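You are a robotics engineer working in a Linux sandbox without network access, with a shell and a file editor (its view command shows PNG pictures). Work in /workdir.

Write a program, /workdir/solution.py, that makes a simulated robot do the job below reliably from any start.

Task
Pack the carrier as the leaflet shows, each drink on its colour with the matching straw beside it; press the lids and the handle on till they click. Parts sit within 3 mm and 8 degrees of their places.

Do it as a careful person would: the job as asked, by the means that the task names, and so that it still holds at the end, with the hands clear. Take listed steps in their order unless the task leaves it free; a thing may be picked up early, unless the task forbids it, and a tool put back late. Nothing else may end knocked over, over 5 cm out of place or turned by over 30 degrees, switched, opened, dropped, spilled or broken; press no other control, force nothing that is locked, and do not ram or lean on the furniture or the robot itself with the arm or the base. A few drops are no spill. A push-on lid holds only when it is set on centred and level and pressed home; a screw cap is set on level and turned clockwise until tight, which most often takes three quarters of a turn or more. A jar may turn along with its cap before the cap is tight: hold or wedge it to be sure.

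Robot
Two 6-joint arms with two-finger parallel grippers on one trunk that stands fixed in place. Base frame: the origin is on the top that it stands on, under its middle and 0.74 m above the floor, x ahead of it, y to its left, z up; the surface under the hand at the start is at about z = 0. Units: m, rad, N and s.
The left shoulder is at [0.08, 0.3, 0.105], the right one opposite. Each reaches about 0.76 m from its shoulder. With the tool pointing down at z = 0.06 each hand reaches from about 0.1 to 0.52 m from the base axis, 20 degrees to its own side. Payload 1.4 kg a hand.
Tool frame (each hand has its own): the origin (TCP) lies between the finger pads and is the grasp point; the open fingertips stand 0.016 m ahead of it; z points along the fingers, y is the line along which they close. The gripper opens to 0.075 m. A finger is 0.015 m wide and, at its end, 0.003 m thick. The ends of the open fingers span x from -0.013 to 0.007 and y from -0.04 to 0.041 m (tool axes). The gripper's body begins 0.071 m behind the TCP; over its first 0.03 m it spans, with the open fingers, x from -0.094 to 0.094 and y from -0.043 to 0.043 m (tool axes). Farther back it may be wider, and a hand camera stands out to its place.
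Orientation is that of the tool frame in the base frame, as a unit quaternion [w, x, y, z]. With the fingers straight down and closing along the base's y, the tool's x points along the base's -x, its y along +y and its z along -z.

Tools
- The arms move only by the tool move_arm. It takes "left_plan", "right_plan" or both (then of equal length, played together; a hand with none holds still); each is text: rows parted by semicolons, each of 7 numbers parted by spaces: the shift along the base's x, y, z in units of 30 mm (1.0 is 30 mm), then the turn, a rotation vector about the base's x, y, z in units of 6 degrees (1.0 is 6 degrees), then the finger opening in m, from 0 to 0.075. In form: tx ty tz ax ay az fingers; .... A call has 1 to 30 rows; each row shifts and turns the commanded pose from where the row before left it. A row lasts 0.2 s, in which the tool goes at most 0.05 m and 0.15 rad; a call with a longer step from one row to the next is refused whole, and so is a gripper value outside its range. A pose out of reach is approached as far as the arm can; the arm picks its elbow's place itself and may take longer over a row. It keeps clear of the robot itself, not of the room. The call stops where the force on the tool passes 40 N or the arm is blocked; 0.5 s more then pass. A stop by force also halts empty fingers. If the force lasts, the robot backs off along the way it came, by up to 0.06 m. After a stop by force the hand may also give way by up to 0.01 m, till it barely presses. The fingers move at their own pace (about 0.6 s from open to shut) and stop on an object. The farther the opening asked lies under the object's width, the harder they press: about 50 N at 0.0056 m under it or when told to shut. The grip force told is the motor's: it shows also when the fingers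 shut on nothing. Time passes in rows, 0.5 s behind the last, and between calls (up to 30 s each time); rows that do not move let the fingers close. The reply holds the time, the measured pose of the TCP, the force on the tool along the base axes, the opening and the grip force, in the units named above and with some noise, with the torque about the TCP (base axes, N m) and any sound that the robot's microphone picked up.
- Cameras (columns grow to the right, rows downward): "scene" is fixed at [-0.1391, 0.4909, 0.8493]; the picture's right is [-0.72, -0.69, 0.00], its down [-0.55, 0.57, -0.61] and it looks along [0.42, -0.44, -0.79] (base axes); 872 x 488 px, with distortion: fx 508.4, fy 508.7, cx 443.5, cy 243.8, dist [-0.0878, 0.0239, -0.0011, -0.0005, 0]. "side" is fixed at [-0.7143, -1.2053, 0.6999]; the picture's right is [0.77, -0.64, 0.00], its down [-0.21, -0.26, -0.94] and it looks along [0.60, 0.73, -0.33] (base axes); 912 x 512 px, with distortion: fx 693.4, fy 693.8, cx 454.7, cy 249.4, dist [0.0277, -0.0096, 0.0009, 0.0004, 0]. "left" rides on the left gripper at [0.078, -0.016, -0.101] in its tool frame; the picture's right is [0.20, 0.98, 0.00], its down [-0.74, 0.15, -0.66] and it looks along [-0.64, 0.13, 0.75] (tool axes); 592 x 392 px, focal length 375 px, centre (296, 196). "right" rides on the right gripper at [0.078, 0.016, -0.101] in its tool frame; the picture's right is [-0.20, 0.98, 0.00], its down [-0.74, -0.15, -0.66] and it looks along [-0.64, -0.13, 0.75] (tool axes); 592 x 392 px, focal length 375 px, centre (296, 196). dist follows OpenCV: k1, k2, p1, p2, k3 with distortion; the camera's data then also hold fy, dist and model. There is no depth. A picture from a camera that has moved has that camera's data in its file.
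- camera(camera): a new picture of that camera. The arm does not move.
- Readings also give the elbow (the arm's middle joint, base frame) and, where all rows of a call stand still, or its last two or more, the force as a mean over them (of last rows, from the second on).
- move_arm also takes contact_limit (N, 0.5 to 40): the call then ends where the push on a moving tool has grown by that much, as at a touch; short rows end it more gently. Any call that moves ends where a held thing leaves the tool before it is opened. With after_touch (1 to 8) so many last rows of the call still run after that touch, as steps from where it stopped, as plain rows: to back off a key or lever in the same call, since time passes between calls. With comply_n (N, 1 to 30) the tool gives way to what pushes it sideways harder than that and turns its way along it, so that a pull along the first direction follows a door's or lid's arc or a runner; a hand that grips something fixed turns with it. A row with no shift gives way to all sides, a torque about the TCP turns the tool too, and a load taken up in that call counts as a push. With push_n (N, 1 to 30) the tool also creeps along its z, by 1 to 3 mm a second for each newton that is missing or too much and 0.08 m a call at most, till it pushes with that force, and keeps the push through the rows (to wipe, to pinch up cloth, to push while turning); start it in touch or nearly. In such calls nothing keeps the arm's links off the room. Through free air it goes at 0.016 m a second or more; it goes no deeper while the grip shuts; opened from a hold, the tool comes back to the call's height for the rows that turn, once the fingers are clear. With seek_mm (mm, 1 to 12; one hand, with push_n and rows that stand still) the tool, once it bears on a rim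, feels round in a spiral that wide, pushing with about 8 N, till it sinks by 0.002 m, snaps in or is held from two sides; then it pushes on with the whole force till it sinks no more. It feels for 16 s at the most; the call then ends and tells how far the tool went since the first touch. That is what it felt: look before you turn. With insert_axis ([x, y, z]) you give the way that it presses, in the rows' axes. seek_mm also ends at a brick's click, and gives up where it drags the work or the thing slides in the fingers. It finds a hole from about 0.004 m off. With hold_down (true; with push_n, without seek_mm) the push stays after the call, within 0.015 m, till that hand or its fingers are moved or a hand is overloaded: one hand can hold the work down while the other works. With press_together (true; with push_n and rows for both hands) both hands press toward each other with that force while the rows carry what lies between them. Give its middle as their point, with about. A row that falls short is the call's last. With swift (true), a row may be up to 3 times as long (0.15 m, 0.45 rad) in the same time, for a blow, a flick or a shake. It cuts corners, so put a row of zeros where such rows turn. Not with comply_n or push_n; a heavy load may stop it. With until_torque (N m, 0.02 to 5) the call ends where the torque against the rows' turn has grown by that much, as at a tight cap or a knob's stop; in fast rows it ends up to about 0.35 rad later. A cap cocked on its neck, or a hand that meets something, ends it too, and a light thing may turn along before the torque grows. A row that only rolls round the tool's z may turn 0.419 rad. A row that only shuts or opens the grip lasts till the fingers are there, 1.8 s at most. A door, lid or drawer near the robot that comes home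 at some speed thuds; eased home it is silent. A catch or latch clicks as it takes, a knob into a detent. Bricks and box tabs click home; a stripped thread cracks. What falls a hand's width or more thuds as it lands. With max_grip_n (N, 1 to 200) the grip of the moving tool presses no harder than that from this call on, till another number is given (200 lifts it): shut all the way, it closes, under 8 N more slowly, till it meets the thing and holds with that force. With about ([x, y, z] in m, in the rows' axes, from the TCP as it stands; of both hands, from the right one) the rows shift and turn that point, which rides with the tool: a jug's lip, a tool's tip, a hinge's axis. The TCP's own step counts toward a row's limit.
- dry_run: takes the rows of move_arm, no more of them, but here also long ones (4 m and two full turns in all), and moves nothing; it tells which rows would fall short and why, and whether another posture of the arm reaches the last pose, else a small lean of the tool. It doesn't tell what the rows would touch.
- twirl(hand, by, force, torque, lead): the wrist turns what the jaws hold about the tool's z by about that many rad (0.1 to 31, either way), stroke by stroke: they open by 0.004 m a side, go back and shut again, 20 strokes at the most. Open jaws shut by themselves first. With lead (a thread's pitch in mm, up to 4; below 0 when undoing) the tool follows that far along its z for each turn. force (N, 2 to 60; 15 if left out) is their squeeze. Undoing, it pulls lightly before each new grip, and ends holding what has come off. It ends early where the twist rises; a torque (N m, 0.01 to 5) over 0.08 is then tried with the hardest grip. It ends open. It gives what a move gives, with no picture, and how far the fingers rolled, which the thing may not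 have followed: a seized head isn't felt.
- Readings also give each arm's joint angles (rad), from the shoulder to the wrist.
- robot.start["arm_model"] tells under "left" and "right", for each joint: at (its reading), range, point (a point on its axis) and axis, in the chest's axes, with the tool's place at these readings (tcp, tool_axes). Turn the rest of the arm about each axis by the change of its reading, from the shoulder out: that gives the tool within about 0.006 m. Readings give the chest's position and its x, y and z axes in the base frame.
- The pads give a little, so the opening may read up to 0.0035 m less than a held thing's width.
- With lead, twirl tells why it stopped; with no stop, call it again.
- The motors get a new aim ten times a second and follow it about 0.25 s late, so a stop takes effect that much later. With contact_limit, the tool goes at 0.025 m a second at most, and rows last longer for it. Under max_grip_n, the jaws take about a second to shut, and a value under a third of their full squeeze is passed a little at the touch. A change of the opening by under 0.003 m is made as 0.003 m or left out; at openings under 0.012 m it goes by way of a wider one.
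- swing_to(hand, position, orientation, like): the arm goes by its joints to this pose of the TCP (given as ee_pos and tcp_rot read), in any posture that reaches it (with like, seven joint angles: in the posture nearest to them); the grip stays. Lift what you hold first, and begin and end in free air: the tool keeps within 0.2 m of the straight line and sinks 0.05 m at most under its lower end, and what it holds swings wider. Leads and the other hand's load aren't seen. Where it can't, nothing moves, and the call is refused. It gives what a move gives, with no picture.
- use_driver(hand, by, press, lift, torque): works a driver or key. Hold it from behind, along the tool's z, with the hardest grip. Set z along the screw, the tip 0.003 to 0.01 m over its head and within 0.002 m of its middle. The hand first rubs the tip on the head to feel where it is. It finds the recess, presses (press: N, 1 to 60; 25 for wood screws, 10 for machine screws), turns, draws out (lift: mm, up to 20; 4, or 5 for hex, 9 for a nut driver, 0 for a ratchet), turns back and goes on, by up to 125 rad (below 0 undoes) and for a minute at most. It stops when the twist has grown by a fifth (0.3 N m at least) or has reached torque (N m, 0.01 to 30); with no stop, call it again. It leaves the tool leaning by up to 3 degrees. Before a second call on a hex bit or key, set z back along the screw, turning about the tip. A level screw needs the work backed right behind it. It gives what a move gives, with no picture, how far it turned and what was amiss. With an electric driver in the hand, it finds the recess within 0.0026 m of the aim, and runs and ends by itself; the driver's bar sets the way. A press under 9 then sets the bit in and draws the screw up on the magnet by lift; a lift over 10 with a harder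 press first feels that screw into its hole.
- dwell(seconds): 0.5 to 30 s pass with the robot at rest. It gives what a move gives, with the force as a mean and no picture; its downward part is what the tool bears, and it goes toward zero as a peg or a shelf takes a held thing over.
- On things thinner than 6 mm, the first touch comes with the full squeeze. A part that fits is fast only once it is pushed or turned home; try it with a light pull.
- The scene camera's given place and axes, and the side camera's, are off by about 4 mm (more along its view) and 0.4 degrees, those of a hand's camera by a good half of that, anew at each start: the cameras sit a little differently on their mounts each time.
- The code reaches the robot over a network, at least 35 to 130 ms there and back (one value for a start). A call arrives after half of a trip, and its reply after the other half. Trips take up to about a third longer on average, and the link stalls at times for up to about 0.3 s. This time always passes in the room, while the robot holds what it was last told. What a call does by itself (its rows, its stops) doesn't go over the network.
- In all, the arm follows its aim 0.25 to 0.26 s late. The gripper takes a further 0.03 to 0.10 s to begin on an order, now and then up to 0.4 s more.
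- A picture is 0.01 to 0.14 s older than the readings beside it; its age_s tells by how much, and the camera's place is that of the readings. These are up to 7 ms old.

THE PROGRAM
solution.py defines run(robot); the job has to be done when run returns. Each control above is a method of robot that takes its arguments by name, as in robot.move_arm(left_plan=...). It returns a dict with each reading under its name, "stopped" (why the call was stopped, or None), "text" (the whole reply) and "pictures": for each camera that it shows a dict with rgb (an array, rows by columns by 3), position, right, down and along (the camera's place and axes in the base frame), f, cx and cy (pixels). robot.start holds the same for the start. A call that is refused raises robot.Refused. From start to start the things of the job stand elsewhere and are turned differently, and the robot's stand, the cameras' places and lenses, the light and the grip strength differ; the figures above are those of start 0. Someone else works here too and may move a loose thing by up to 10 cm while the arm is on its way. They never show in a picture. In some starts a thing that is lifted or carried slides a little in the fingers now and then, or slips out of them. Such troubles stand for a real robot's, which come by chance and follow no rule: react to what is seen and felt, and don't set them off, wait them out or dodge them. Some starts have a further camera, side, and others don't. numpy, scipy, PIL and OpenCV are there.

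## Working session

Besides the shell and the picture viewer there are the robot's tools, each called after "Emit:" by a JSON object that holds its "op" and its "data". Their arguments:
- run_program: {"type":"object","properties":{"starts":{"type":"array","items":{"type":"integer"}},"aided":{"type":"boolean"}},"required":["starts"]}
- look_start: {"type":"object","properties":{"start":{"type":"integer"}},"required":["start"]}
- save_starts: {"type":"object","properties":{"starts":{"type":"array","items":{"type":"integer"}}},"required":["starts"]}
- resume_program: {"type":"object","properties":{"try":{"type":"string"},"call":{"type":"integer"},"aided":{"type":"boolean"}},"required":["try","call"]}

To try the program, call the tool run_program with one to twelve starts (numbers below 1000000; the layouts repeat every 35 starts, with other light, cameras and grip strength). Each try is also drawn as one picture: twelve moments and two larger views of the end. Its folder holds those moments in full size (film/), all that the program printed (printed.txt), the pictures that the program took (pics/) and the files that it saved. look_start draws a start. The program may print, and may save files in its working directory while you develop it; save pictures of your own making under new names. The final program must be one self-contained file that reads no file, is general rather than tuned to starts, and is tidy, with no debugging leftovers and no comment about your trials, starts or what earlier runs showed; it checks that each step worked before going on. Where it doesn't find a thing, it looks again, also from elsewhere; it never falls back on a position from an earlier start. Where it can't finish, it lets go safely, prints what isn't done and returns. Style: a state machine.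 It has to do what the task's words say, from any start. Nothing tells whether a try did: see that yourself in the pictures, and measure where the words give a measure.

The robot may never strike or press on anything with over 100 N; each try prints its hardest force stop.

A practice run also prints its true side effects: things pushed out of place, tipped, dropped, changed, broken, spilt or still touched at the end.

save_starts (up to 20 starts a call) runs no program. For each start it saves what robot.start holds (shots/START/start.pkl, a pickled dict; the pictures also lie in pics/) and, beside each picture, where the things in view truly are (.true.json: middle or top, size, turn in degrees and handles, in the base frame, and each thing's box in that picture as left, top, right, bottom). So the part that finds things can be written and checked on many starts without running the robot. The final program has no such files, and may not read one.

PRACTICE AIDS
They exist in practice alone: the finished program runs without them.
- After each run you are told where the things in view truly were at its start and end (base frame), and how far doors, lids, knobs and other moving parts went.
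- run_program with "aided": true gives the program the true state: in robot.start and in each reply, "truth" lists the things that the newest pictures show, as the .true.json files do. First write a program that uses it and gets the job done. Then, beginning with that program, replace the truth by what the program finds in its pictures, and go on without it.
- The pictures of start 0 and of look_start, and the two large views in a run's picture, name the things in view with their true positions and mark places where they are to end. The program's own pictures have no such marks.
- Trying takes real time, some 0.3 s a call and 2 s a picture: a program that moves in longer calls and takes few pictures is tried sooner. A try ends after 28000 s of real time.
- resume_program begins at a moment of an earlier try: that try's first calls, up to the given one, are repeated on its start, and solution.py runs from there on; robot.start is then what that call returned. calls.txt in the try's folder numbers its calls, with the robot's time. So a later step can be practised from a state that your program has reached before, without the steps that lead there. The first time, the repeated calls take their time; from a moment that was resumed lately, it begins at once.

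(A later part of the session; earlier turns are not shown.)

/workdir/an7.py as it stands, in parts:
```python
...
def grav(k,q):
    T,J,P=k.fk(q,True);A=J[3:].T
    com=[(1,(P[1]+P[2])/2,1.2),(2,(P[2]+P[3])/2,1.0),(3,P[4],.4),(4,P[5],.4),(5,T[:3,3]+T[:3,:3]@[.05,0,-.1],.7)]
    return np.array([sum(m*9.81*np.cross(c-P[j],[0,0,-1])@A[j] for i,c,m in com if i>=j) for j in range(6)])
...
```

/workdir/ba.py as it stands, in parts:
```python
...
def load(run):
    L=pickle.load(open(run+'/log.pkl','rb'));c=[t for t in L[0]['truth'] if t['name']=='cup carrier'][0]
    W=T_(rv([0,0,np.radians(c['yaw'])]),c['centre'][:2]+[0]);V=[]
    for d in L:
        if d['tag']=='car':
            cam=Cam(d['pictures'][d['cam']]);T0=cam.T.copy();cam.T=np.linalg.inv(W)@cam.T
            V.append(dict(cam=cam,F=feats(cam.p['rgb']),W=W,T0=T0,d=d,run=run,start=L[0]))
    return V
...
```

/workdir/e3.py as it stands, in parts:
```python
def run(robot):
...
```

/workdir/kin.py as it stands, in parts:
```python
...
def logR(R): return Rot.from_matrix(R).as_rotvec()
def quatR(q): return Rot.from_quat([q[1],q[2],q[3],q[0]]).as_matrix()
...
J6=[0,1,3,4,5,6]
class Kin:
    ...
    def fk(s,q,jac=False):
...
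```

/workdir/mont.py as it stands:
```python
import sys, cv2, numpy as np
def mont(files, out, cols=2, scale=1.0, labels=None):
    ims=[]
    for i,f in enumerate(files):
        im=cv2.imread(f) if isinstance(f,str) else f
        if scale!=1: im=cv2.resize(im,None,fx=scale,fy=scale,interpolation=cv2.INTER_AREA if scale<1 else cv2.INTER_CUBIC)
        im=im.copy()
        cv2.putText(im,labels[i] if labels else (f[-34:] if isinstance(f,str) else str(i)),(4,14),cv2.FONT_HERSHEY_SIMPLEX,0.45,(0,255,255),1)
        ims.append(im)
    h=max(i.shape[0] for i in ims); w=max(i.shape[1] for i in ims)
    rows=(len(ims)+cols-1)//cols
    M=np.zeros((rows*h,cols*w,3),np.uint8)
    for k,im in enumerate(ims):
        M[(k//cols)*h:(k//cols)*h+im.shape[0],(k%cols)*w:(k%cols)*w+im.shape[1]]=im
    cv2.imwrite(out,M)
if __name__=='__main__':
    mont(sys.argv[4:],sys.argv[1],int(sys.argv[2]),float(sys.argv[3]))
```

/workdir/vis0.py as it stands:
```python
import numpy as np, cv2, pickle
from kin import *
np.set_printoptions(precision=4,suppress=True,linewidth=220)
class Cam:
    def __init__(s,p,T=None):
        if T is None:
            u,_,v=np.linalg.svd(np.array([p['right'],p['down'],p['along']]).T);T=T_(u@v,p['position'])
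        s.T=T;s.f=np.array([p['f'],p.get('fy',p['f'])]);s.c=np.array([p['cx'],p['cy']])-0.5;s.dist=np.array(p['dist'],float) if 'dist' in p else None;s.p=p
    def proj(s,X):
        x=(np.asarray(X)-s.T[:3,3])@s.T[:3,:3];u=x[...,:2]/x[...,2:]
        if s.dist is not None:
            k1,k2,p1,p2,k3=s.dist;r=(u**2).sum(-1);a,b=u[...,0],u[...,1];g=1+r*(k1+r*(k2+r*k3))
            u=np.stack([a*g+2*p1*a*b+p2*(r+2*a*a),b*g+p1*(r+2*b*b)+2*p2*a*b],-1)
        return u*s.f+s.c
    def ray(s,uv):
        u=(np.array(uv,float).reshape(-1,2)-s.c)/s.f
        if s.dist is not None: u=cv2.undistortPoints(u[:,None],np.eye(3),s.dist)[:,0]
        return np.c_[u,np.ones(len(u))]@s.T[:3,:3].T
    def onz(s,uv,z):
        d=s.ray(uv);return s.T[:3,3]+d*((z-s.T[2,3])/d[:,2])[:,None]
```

View /workdir/view/m1.png

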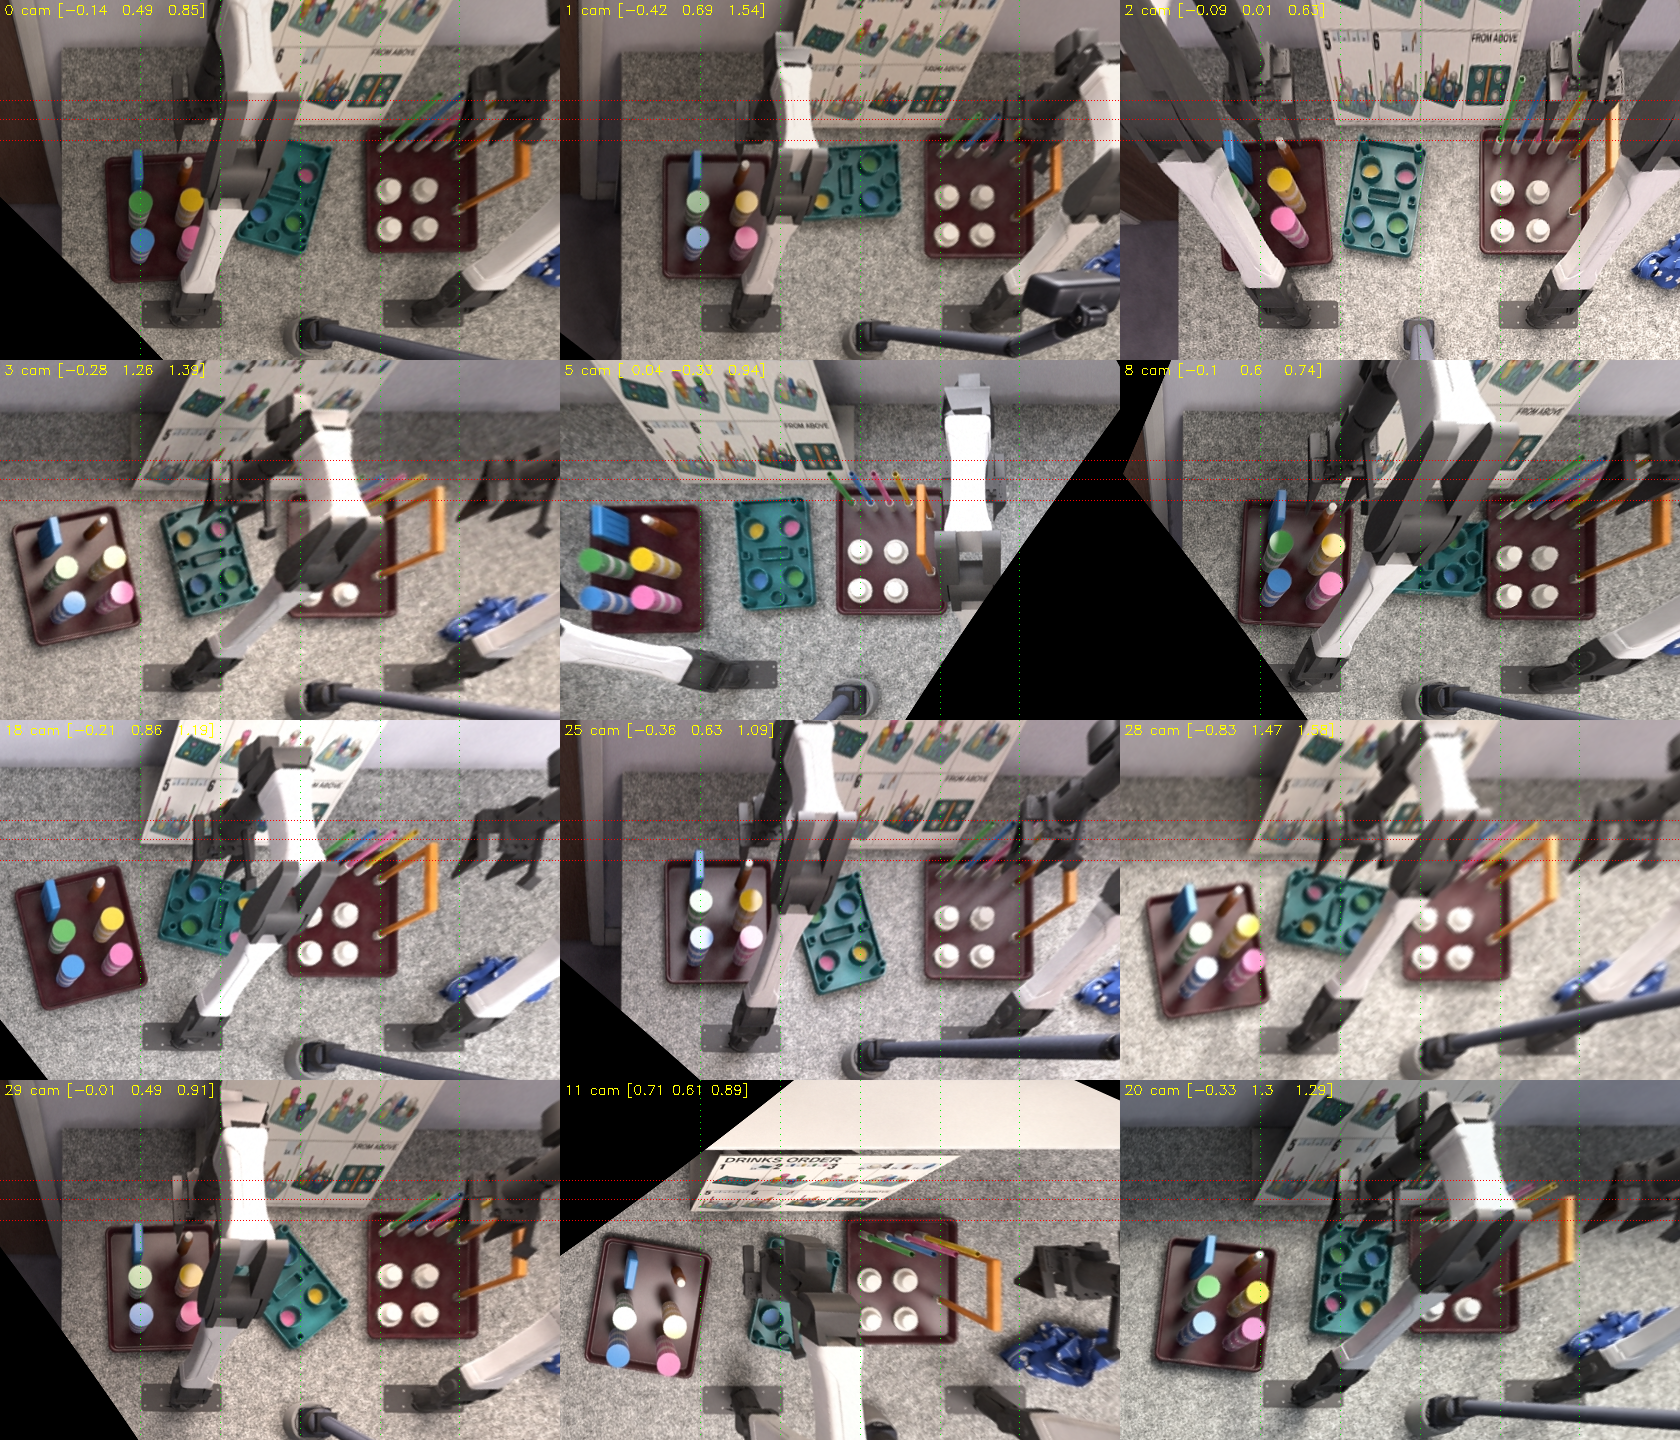

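```bash
cd /workdir
cat > an10.py <<'EOF'
from vis0 import *
A=[];B=[]
for run in['runs/007_start2','runs/007_start25']:
    L=pickle.load(open(run+'/log.pkl','rb'))
    if run[-1]=='2':
        print(L[0]['arm_model']['right']);print(L[0]['arm_model']['left']);d=[d for d in L if d['tag']=='car'][3];print({k:v for k,v in d['pictures']['left'].items() if k!='rgb'});print(d['last']['text']);print({k:v for k,v in d['last'].items() if k!='text'})
    t0={i:t for i,t in enumerate(L[0]['truth'])}
    for h in('left','right'):
        k=Kin(L[0]['arm_model'][h],np.array([0,0,.105]));a=[];b=[];E=[]
        for d in L[1:]:
            if d.get('hand')==h and h+'_mean force' in d:
                q=np.array(d[h+'_joint angles'])[J6];T,J,P=k.fk(q,True);E.append(np.r_[(T[:3,3]-d[h+'_ee_pos'])*1000,logR(T[:3,:3]@quatR(d[h+'_tcp_rot']).T)*1000])
                a.append(d['qc'][h]-q);b.append(J.T@np.r_[d[h+'_wrist_force'],d[h+'_wrist_torque']])
        a=np.array(a);b=np.array(b);kp=(a*b).sum(0)/(a*a).sum(0);print(run,h,len(a),kp,(b-a*kp).std(0),b.std(0),np.mean(E,0),np.std(E,0))
    del L
EOF
python an10.py
```

```text
{'at': [0.00785, 0.44768, 0.0, 1.28456, 1.42541, 1.56102, 0.01518], 'range': [[-2.58309, 3.01942], [-1.53589, 2.05949], [0.0, 0.0], [0.03491, 3.05433], [-1.53589, 1.53589], [0.03491, 3.10669], [-2.05949, 2.05949]], 'point': [[0.06, -0.3, -0.0409], [0.08, -0.2998, 0.0], [0.08, -0.2998, 0.0], [0.1943, -0.2989, 0.238], [0.4457, -0.297, 0.2578], [0.484, -0.2967, 0.1832], [0.444, -0.2967, 0.1486]], 'axis': [[0.0, 0.0, 1.0], [-0.0078, 1.0, 0.0], [0.0, 0.0, 0.0], [-0.0078, 1.0, 0.0], [-0.0078, 1.0, 0.0], [-0.9998, -0.0078, 0.0161], [-0.0162, 0.0097, -0.9998]], 'slides': [False, False, False, False, False, False, False], 'tcp': [0.3979, -0.2951, 0.0183], 'tool_axes': [[-0.9998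, 0.0073, 0.0162], [0.0075, 0.9999, 0.0096], [-0.0162, 0.0097, -0.9998]]}
{'at': [0.00855, 0.44104, 0.0, 1.35891, 1.35525, 1.55806, 0.01204], 'range': [[-2.58309, 3.01942], [-1.53589, 2.05949], [0.0, 0.0], [0.03491, 3.05433], [-1.53589, 1.53589], [0.03491, 3.10669], [-2.05949, 2.05949]], 'point': [[0.06, 0.3, -0.0409], [0.08, 0.2998, 0.0], [0.08, 0.2998, 0.0], [0.1927, 0.2988, 0.2388], [0.4449, 0.2967, 0.2415], [0.4834, 0.2964, 0.167], [0.4434, 0.2963, 0.1322]], 'axis': [[0.0, 0.0, -1.0], [0.0086, 1.0, 0.0], [0.0, 0.0, 0.0], [0.0086, 1.0, 0.0], [0.0086, 1.0, 0.0], [0.9999, -0.0086, -0.0137], [0.0138, 0.0126, 0.9998]], 'slides': [False, False, False, False, False, False, False], 'tcp': [0.3976, 0.2945, 0.0019], 'tool_axes': [[-0.9999, -0.0034, 0.0138], [-0.0036, 0.9999, -0.0125], [-0.0138, -0.0126, -0.9998]]}
{'position': array([0.1799, 0.0663, 0.2407]), 'right': array([0.2578, 0.9659, 0.0239]), 'down': array([ 0.5896, -0.1769,  0.7881]), 'along': array([ 0.7654, -0.189 , -0.6151]), 'f': 374.8, 'cx': 296.0, 'cy': 196.0, 'age_s': 0.044}
time: 24.1
left_ee_pos: [0.2749, 0.0438, 0.157]
left_tcp_rot: [0.096, 0.23, 0.968, 0.01]
left_wrist_force: [4.5, -4.4, 1.8]
left_mean force: [4.23, -4.23, 2.62]
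left_wrist_torque: [-0.01, 0.04, -0.08]
left_opening: 0.0751
left_gripper_force: 0.2
left_joint angles: [0.887, 0.274, 0.0, 1.368, 1.356, 1.703, 0.41]
left_elbow: [0.1181, 0.2291, 0.3591]
right_ee_pos: [0.3735, -0.5579, 0.3498]
right_tcp_rot: [0.461, 0.298, 0.819, -0.165]
right_wrist_force: [-2.4, 1.9, -4.3]
right_mean force: [-2.44, 2.43, -3.95]
right_wrist_torque: [0.13, 0.08, 0.01]
right_opening: 0.0751
right_gripper_force: 0.0
right_joint angles: [-0.688, -0.016, 0.0, 1.222, 0.909, 1.576, 0.009]
right_elbow: [0.072, -0.3101, 0.369]
left joints allow a turn about the tool's z of: [2.618, -1.571]
chest position: [0.0, 0.0, 0.105]
chest axes: [[1.0, 0.0, 0.0], [0.0, 1.0, 0.0], [0.0, 0.0, 1.0]]
head pan, tilt: [0.168, 1.044]
{'stopped': None, 'time': 24.1, 'left_ee_pos': [0.2749, 0.0438, 0.157], 'left_tcp_rot': [0.096, 0.23, 0.968, 0.01], 'left_wrist_force': [4.5, -4.4, 1.8], 'left_mean force': [4.23, -4.23, 2.62], 'left_wrist_torque': [-0.01, 0.04, -0.08], 'left_opening': 0.0751, 'left_gripper_force': 0.2, 'left_joint angles': [0.887, 0.274, 0.0, 1.368, 1.356, 1.703, 0.41], 'left_elbow': [0.1181, 0.2291, 0.3591], 'right_ee_pos': [0.3735, -0.5579, 0.3498], 'right_tcp_rot': [0.461, 0.298, 0.819, -0.165], 'right_wrist_force': [-2.4, 1.9, -4.3], 'right_mean force': [-2.44, 2.43, -3.95], 'right_wrist_torque': [0.13, 0.08, 0.01], 'right_opening': 0.0751, 'right_gripper_force': 0.0, 'right_joint angles': [-0.688, -0.016, 0.0, 1.222, 0.909, 1.576, 0.009], 'right_elbow': [0.072, -0.3101, 0.369], "left joints allow a turn about the tool's z of": [2.618, -1.571], 'chest position': [0.0, 0.0, 0.105], 'chest axes': [[1.0, 0.0, 0.0], [0.0, 1.0, 0.0], [0.0, 0.0, 1.0]], 'head pan, tilt': [0.168, 1.044]}
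runs/007_start2 left 36 [-16.8467  12.0746 -81.6113  47.2132   0.0151  -3.2152] [0.5269 0.4793 0.5666 0.7212 0.1548 0.1468] [0.5376 0.5102 1.3485 0.8492 0.1548 0.1499] [-0.0144  0.0326 -0.0123 -0.3301 -0.1495  0.0005] [0.2087 0.2219 0.2322 1.0881 1.0856 1.0408]
runs/007_start2 right 20 [ -10.0393   14.4548 -101.2446   51.6793   -6.1192   -1.5569] [0.6041 0.7611 0.8959 1.0386 0.1857 0.2078] [0.6082 0.8053 1.6905 1.2154 0.1996 0.2088] [ 0.1113 -0.0593 -0.0277  0.1295  0.1667 -0.294 ] [0.3012 0.2502 0.2894 1.3425 1.2411 1.0667]
runs/007_start25 left 36 [-21.2882  11.79   -87.5795  38.8372   4.6195  -1.4898] [0.4625 0.5117 0.5815 0.674  0.1305 0.1504] [0.4754 0.5338 1.4138 0.8721 0.1433 0.151 ] [-0.0764 -0.0212 -0.0036 -0.1555 -0.1399 -0.1597] [0.2237 0.1815 0.269  1.1835 1.1844 1.1394]
runs/007_start25 right 20 [-32.2325   1.9188 -73.7642  39.4555   0.8423  -5.8404] [0.4296 0.5309 0.692  0.8751 0.1376 0.1565] [0.4748 0.5323 1.3329 1.0277 0.138  0.1665] [-0.1089 -0.0102 -0.0746  0.2942  0.2797  0.3149] [0.2384 0.1643 0.2915 0.7549 1.2448 0.9795]
```

```bash
cd /workdir && cat > an10.py <<'EOF'
from vis0 import *
D=[]
for run in['runs/007_start2','runs/007_start25']:
    L=pickle.load(open(run+'/log.pkl','rb'))
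    for h in('left','right'):
        k=Kin(L[0]['arm_model'][h],np.array([0,0,.105]))
        for d in L[1:]:
            if d.get('hand')==h and h+'_mean force' in d:
                q=np.array(d[h+'_joint angles'])[J6];T,J,P=k.fk(q,True)
                D.append((J,d['qc'][h]-q,np.array(d[h+'_mean force']),np.array(d[h+'_wrist_torque'])))
    del L
for name,f in [('full',lambda J:np.linalg.inv(J.T)),('lin',lambda J:np.linalg.pinv(J[:3].T))]+[('w%g'%w,lambda J,w=w:np.linalg.solve(J@J.T+np.diag([0,0,0,w,w,w]),J)) for w in(.01,.1,1,10)]:
    A=np.vstack([f(J)[:3]*l for J,l,F,M in D]);b=np.concatenate([F for J,l,F,M in D]);x=np.linalg.lstsq(A,b,rcond=None)[0];print(name,x,(A@x-b).std(),b.std())
    if name!='lin':
        A=np.vstack([f(J)[3:]*l*x for J,l,F,M in D]).sum(1);b=np.concatenate([M for J,l,F,M in D]);s=A@b/(A@A);print('   torque',s,(A*s-b).std(),b.std())
EOF
python an10.py
```

```text
full [-19.1694 -35.1214 -29.2341   0.2967 -10.3045  -1.4565] 1.1362457032790083 2.8727099476471096
   torque 0.0397000120908341 0.056952287775055385 0.061931534675356614
lin [ -20.218   -22.4429 -133.3514   -3.8981    8.1557  -70.9436] 1.6146981329674865 2.8727099476471096
w0.01 [-19.4375 -36.4294 -30.7059  -0.6512  -9.9662  -1.3815] 1.1191195874221649 2.8727099476471096
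   torque 0.04042241370816813 0.056846668432231635 0.061931534675356614
w0.1 [-21.3542 -42.8724 -41.937   -7.4109  -5.6017  -1.2652] 1.113331080113833 2.8727099476471096
   torque 0.044684115888624656 0.056783717839977335 0.061931534675356614
w1 [-19.9428 -36.2233 -93.3782 -11.3142  10.6698 -11.7932] 1.441950296456316 2.8727099476471096
   torque 0.0838808393038903 0.05840524332034548 0.061931534675356614
w10 [ -19.8477  -24.3381 -127.4051   -5.052     9.3447  -50.5203] 1.5932977658618201 2.8727099476471096
   torque 0.6348922236339788 0.0547499908392721 0.061931534675356614
```

```bash
cd /workdir && df -h . | tail -1 && python - <<'EOF'
from vis0 import *
from mont import mont
L=pickle.load(open('runs/007_start25/log.pkl','rb'))
ims=[]
for h in('left','right'):
    S=np.array([d['pictures'][h]['rgb'] for d in L if d['tag']=='car' and d['cam']==h]).astype(np.float32)
    g=S.mean(-1);gx=np.abs(np.gradient(g,axis=2));gy=np.abs(np.gradient(g,axis=1))
    m=S.mean(0)[...,::-1];m=np.clip(m*1.6,0,255).astype(np.uint8)
    m=cv2.resize(m[80:],None,fx=2.6,fy=2.6,interpolation=cv2.INTER_CUBIC);ims.append(m)
mont(ims,'view/m1.png',1)
EOF
```

```text
/dev/vda        252G  2.1G   80G   3% /
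```

View /workdir/view/m1.png

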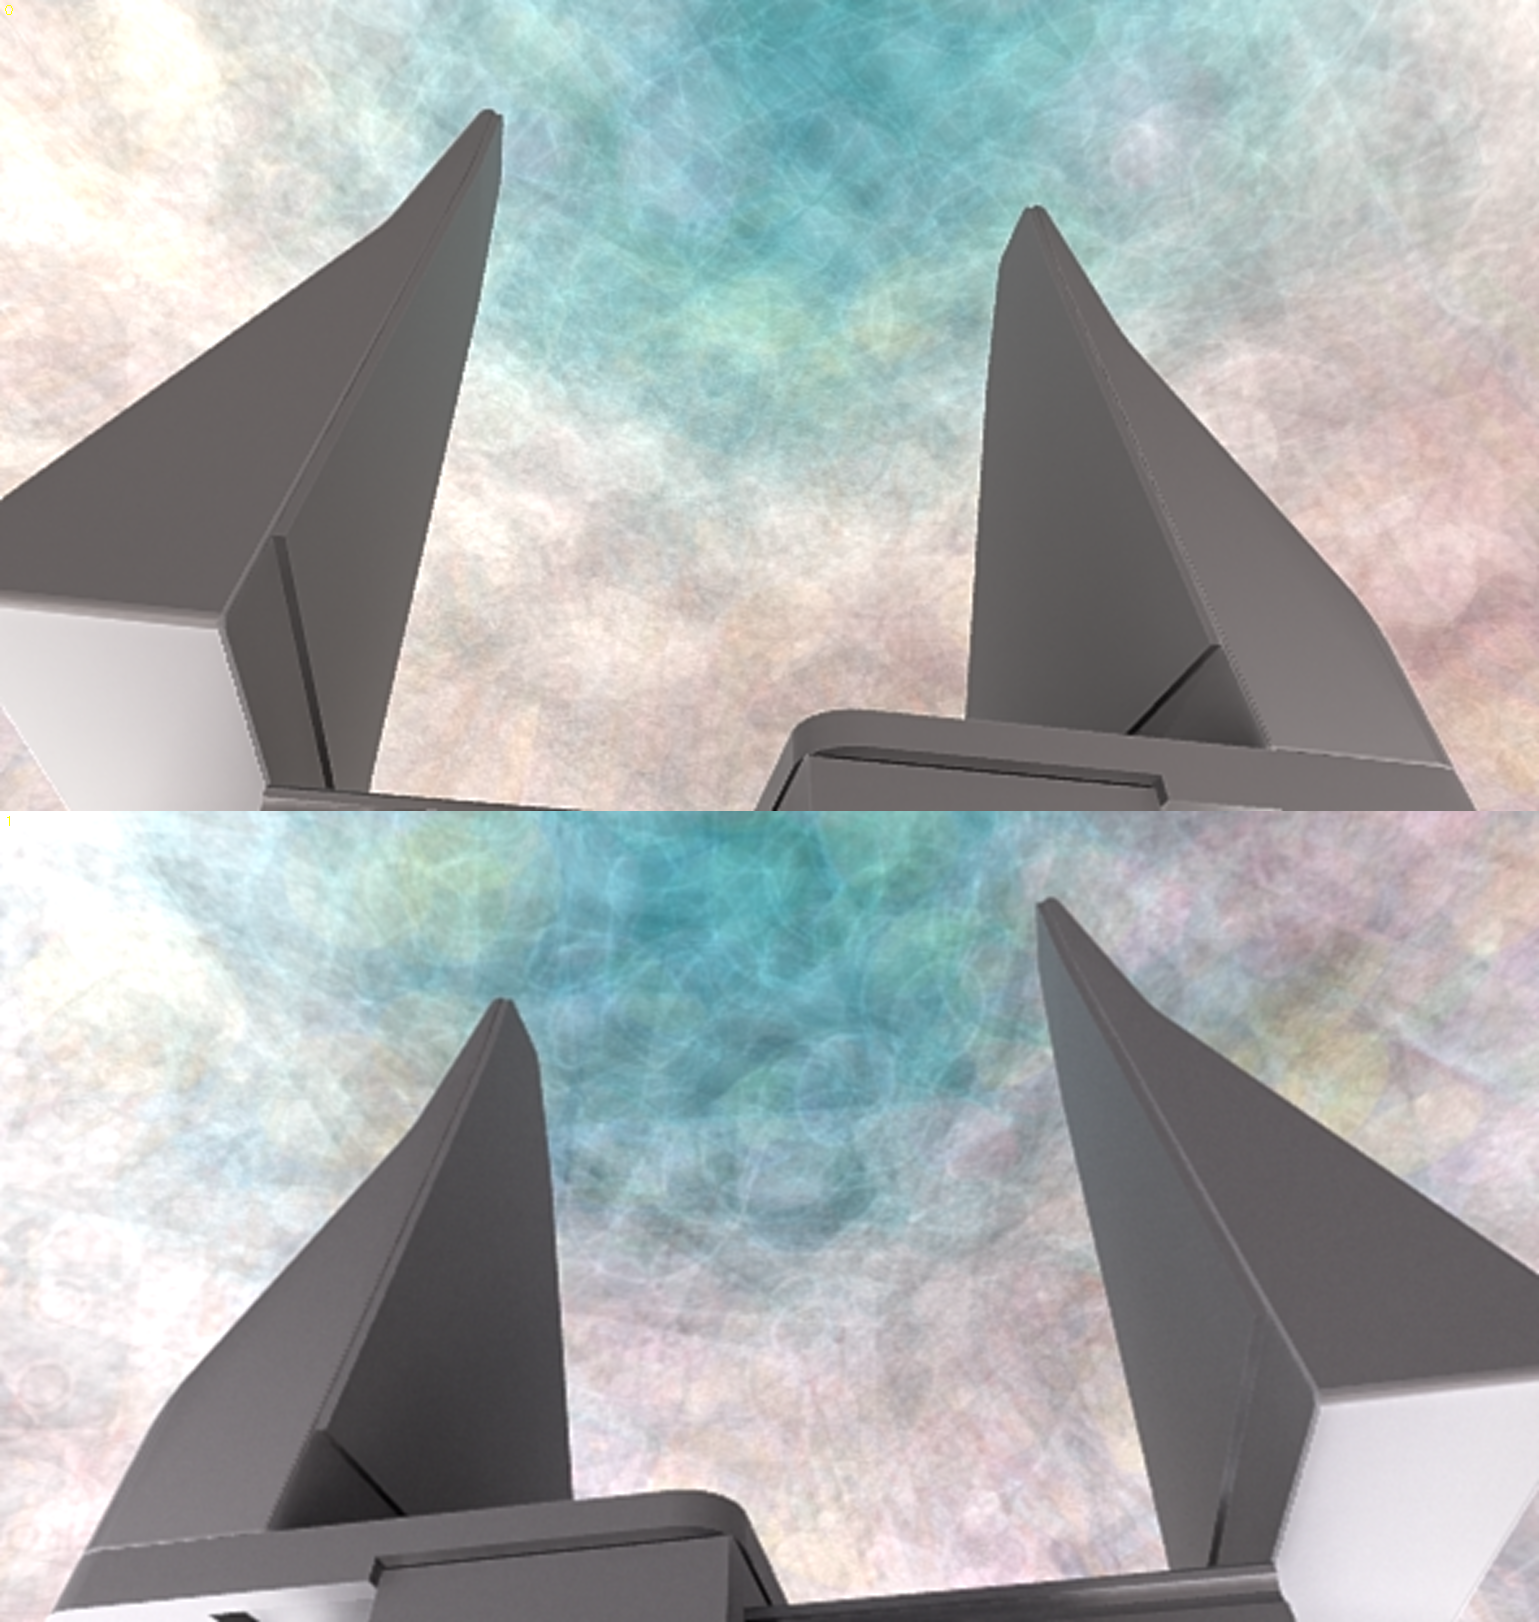

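```bash
mkdir -p /workdir/src && cd /workdir/src && cat > p1_geometry.py <<'EOF'
"""Pack the drinks carrier as its leaflet shows.

The hand cameras' pictures are matched against outlines of the known parts. One Kalman filter turns
the matches into the poses of all parts and a calibration of both arms. Grips and routes are planned
against that belief, and a state machine takes the parts in the leaflet's order, checking each step.
Lengths are in metres and angles in radians, except where a table says millimetres or degrees.
"""
import itertools
from dataclasses import dataclass, field

import cv2
import numpy as np
from scipy.ndimage import gaussian_filter1d, maximum_filter1d
from scipy.spatial import ConvexHull
from scipy.spatial.transform import Rotation

MM = 0.001
DEG = np.pi / 180
X_AXIS, Y_AXIS, UP = np.eye(3)
RANDOM = np.random.default_rng(0)
norm = np.linalg.norm
inverse = np.linalg.inv


# ---------------------------------------------------------------- poses and solids

def pose(place=(0, 0, 0), turn=(0, 0, 0)):
    """4x4 poses from places and rotation vectors."""
    place, turn = np.broadcast_arrays(np.asarray(place, float), np.asarray(turn, float))
    result = np.zeros(place.shape[:-1] + (4, 4))
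    result[..., :3, :3] = Rotation.from_rotvec(np.array(turn).reshape(-1, 3)).as_matrix().reshape(place.shape + (3,))
    result[..., :3, 3] = place
    result[..., 3, 3] = 1
    return result


def frame(x, y, z, place):
    """4x4 poses from three axes and a place."""
    result = np.zeros(np.shape(place)[:-1] + (4, 4))
    result[..., :3, :] = np.stack(np.broadcast_arrays(x, y, z, place), -1)
    result[..., 3, 3] = 1
    return result


def about(axis, angles):
    return pose(turn=np.multiply.outer(angles, axis))


def step(twist):
    return pose(twist[..., :3], twist[..., 3:])


def twist_of(change):
    return np.r_[change[:3, 3], Rotation.from_matrix(change[:3, :3]).as_rotvec()]


def apply(where, points):
    return points @ np.swapaxes(where[..., :3, :3], -1, -2) + where[..., None, :3, 3]


def adjoint(where):
    """Carries a twist (shift, turn) from the frame `where` into its parent frame."""
    axes = where[:3, :3]
    return np.block([[axes, np.cross(where[:3, 3], axes.T).T], [np.zeros((3, 3)), axes]])


def unit(vectors):
    return vectors / np.maximum(norm(vectors, axis=-1, keepdims=True), 1e-12)


def spread(shift_mm, turn_deg):
    """Covariance of a twist."""
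    return np.diag(np.r_[np.broadcast_to(shift_mm, 3) * MM, np.broadcast_to(turn_deg, 3) * DEG] ** 2)


def thinned(points, spacing):
    """Indices of one point from each cell of a grid."""
    return np.sort(np.unique(np.floor(points / spacing).astype(int), axis=0, return_index=True)[1])


class Solid:
    """A convex body: its corners, bounding planes and points spread over its skin."""

    def __init__(self, corners_mm, colour=None):
        self.colour = colour
        self.corners = np.asarray(corners_mm, float) * MM
        hull = ConvexHull(self.corners)
        faces = self.corners[hull.simplices]
        areas = norm(np.cross(faces[:, 1] - faces[:, 0], faces[:, 2] - faces[:, 0]), axis=1)
        bevels = unit(np.array([n for n in itertools.product((0, -1, 1), repeat=3) if any(n)], float))
        normals = []
        for normal in np.vstack([hull.equations[np.argsort(-areas)[:100], :3], bevels]):
            if not normals or (np.array(normals) @ normal).max() < 0.975:
                normals.append(normal)
        self.normals = np.array(normals)
        self.offsets = (self.corners @ self.normals.T).max(0)
        self.middle = (self.corners.min(0) + self.corners.max(0)) / 2
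        self.radius = norm(self.corners - self.middle, axis=1).max()
        count = int(areas.sum() / (4 * MM) ** 2)
        shares = RANDOM.dirichlet([0.5] * 3, count)[..., None]
        skin = np.vstack([self.corners, (faces[RANDOM.choice(len(faces), count, p=areas / areas.sum())] * shares).sum(1)])
        self.skin = skin[thinned(skin - self.middle, 9 * MM)]

    def gap(self, points):
        """How far the points lie outside (never more than their true distance)."""
        return (points @ self.normals.T - self.offsets).max(-1)

    def crossed(self, start, ends, grow=0.0, reach=1.0):
        """Whether the lines from start to the ends, scaled by reach, pass through the body."""
        outside = self.normals @ start - self.offsets - grow
        rate = (ends - start) @ self.normals.T
        at = -outside / np.where(np.abs(rate) < 1e-12, 1e-12, rate)
        return np.where(rate < 0, at, 0).max(1) < np.where(rate >= 0, at, reach).min(1).clip(None, reach)


def lathe(profile, colour=None, at=(0, 0)):
    """A round solid from (radius, height) pairs in mm."""
    angles = np.arange(48) * 2 * np.pi / 48
    return Solid([(at[0] + r * np.cos(a), at[1] + r * np.sin(a), z) for r, z in profile for a in angles], colour)


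def block(low, high, rounding=0.0, colour=None):
    """A box between two corners in mm, its edges rounded by one radius or one for each axis."""
    low, high = np.array(low, float) + rounding, np.array(high, float) - rounding
    octant = np.unique(unit(np.array([n for n in itertools.product((0, 1, 2), repeat=3) if any(n)], float)), axis=0)
    corners = [np.where(side, high + octant * rounding, low - octant * rounding) for side in itertools.product((0, 1), repeat=3)]
    return Solid(np.unique(np.vstack(corners).round(3), axis=0), colour)


def loop(middle, half, rounding):
    """Points and outward normals, about 3 mm apart, round a level rounded rectangle given in mm."""
    angles = np.arange(64) * 2 * np.pi / 64 + np.pi / 64
    ways = np.c_[np.cos(angles), np.sin(angles)]
    corners = np.sign(ways) * (np.array(half, float) - rounding) + ways * rounding
    corners = np.vstack([corners, corners[:1]])
    run = np.r_[0, norm(np.diff(corners, axis=0), axis=1).cumsum()]
    at = np.linspace(0, run[-1], int(run[-1] / 3), endpoint=False)
    here, ahead, behind = (np.stack([np.interp(at + d, run, c, period=run[-1]) for c in corners.T], 1) for d in (0, 0.5, -0.5))
    return (np.c_[here, 0 * at] + middle) * MM, unit(np.cross(np.c_[ahead - behind, 0 * at], UP))


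# ---------------------------------------------------------------- the arms' build

UPPER_ARM, FOREARM, FOREARM_RISE, WRIST, HAND, CRANK, SHOULDER_OUT = 0.264, 0.245, 0.06, 0.074, 0.1663, 0.044, 0.02
JOINTS = [0, 1, 3, 4, 5, 6]
JOINT_ZERO = np.array([0, 0, 0, 0, np.pi / 2, 0])
JOINT_SIGN = {"left": np.array([-1, 1, 1, 1, 1, -1]), "right": np.array([1, 1, 1, 1, -1, 1])}


def forward(q):
    """Tool poses over the arm's base, and the joints' axes and places, for joint angles of any batch shape."""
    sin, cos = np.sin(q)[..., None], np.cos(q)[..., None]
    out = cos[..., 0, :] * X_AXIS + sin[..., 0, :] * Y_AXIS
    side = np.cross(UP, out)

    def pitched(angle):
        return np.sin(angle)[..., None] * out + np.cos(angle)[..., None] * UP

    _, upper, fore, wrist = np.moveaxis(np.cumsum(q[..., :4] * [0, 1, 1, 1], -1), -1, 0)
    shoulder = SHOULDER_OUT * out
    elbow = shoulder + UPPER_ARM * pitched(upper)
    bend = elbow + FOREARM * pitched(fore) + FOREARM_RISE * pitched(fore - np.pi / 2)
    swivel = bend + WRIST * pitched(wrist)
    under = pitched(wrist + np.pi / 2)
    z = cos[..., 4, :] * pitched(wrist) + sin[..., 4, :] * side
    x = cos[..., 5, :] * under + sin[..., 5, :] * np.cross(z, under)
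    axes = np.stack([UP + 0 * out, side, side, side, -under, z], -2)
    places = np.stack([0 * out, shoulder, elbow, bend, swivel, swivel], -2)
    return frame(x, np.cross(z, x), z, swivel + HAND * z + CRANK * x), axes, places


def backward(tool):
    """Joint angles for tool poses over the arm's base; NaN where out of reach."""
    x, z = tool[..., :3, 0], tool[..., :3, 2]
    swivel = tool[..., :3, 3] - HAND * z - CRANK * x
    heading = np.arctan2(swivel[..., 1], swivel[..., 0])
    out = np.stack([np.cos(heading), np.sin(heading), 0 * heading], -1)
    wrist = np.pi / 2 + np.arctan2(-z[..., 2], (z * out).sum(-1))
    ahead = (swivel * out).sum(-1) - SHOULDER_OUT - WRIST * np.sin(wrist)
    above = swivel[..., 2] - WRIST * np.cos(wrist)
    span = np.hypot(FOREARM, FOREARM_RISE)
    folded = (ahead ** 2 + above ** 2 - UPPER_ARM ** 2 - span ** 2) / (2 * UPPER_ARM * span)
    fold = np.arccos(np.where(np.abs(folded) < 0.98, folded, np.nan))
    upper = np.arctan2(ahead, above) - np.arctan2(span * np.sin(fold), UPPER_ARM + span * np.cos(fold))
    elbow = fold + np.arctan2(FOREARM_RISE, FOREARM)
    under = np.cos(wrist)[..., None] * out - np.sin(wrist)[..., None] * UP
    swing = np.arcsin(np.clip((z * np.cross(UP, out)).sum(-1), -1, 1))
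    roll = np.arctan2((x * np.cross(z, under)).sum(-1), (x * under).sum(-1))
    return np.stack([heading, upper, elbow, wrist - upper - elbow, swing, roll], -1)


def weight_torque(q):
    """Rough torque of the arm's own weight on each joint, by which the links sag."""
    tool, axes, places = forward(q)
    loads = [(1, 1.2, places[..., 1:3, :].mean(-2)), (2, 1.0, places[..., 2:4, :].mean(-2)), (3, 0.4, places[..., 4, :]),
             (4, 0.4, places[..., 5, :]), (5, 0.7, (tool @ [0.05, 0, -0.1, 1])[..., :3])]
    return sum((np.arange(6) <= joint) * mass * 9.81 * (np.cross(UP, at[..., None, :] - places) * axes).sum(-1)
               for joint, mass, at in loads)


EOF
cd /workdir && cat > t1.py <<'EOF'
exec(open('src/p1_geometry.py').read())
import pickle,glob
E=[]
for f in sorted(glob.glob('shots/*/start.pkl')):
    s=pickle.load(open(f,'rb'))
    for h in('left','right'):
        m=s['arm_model'][h];q=(np.array(m['at'])[JOINTS]-JOINT_ZERO)*JOINT_SIGN[h];T=forward(q)[0]
        E.append(np.r_[(T[:3,3]+np.array(m['point'][0])*[1,1,0]-m['tcp'])*1000,np.abs(T[:3,:3].T-m['tool_axes']).max()*1000,np.abs(backward(T)-q).max(),m['point'][0][0],abs(m['point'][0][1]),s['chest position']])
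np.set_printoptions(precision=4,suppress=True,linewidth=200);print(np.min(E,0),np.max(E,0),sep='\n')
from an7 import grav,Kin
k=Kin(m,np.zeros(3));print(grav(k,np.array(m['at'])[JOINTS]+.3)*JOINT_SIGN['right'],weight_torque((np.array(m['at'])[JOINTS]+.3-JOINT_ZERO)*JOINT_SIGN['right']))
for S in(lathe([(22,0),(27,85)]),block([-11,-35,0],[11,35,70],4),block([-11,-35,0],[11,35,70]),lathe([(6,0),(6,150)])): print(len(S.corners),len(S.normals),len(S.skin))
print(loop((0,0,20),(9,9),9)[0].shape,loop((0,0,20),(9,9),9)[1][:2],loop((0,0,20),(9,9),9)[0][:2])
print([ (f.split('/')[1],round(pickle.load(open(f,'rb'))['pictures']['left']['f']),pickle.load(open(f,'rb'))['pictures']['left']['rgb'].shape[1]) for f in sorted(glob.glob('shots/*/start.pkl'))])
EOF
python t1.py
```

```text
[-0.0755 -0.0805 -0.0968  0.035   0.      0.06    0.3    -0.0002 -0.0003  0.1049]
[0.0744 0.0514 0.0345 0.2065 0.     0.06   0.3    0.0001 0.0002 0.1052]
[ 0.   8.1  2.6 -1.6 -0.1  0.3] [ 0.   8.1  2.6 -1.6 -0.1  0.3]
96 39 221
152 58 184
8 26 184
96 39 71
(18, 3) [[ 1.   0.  -0. ]
 [ 0.9  0.4 -0. ]] [[0. 0. 0.]
 [0. 0. 0.]]
[('0', 375, 592), ('1', 375, 592), ('10', 375, 592), ('11', 375, 592), ('12', 375, 592), ('13', 375, 592), ('15', 375, 592), ('16', 375, 592), ('17', 375, 592), ('18', 375, 592), ('19', 375, 592), ('2', 375, 592), ('20', 375, 592), ('21', 375, 592), ('22', 375, 592), ('23', 375, 592), ('24', 375, 592), ('25', 375, 592), ('26', 375, 592), ('27', 375, 592), ('28', 375, 592), ('29', 375, 592), ('3', 375, 592), ('30', 375, 592), ('31', 375, 592), ('32', 375, 592), ('33', 375, 592), ('34', 375, 592), ('4', 375, 592), ('49', 375, 592), ('5', 375, 592), ('6', 375, 592), ('7', 375, 592), ('8', 375, 592), ('9', 375, 592)]
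```

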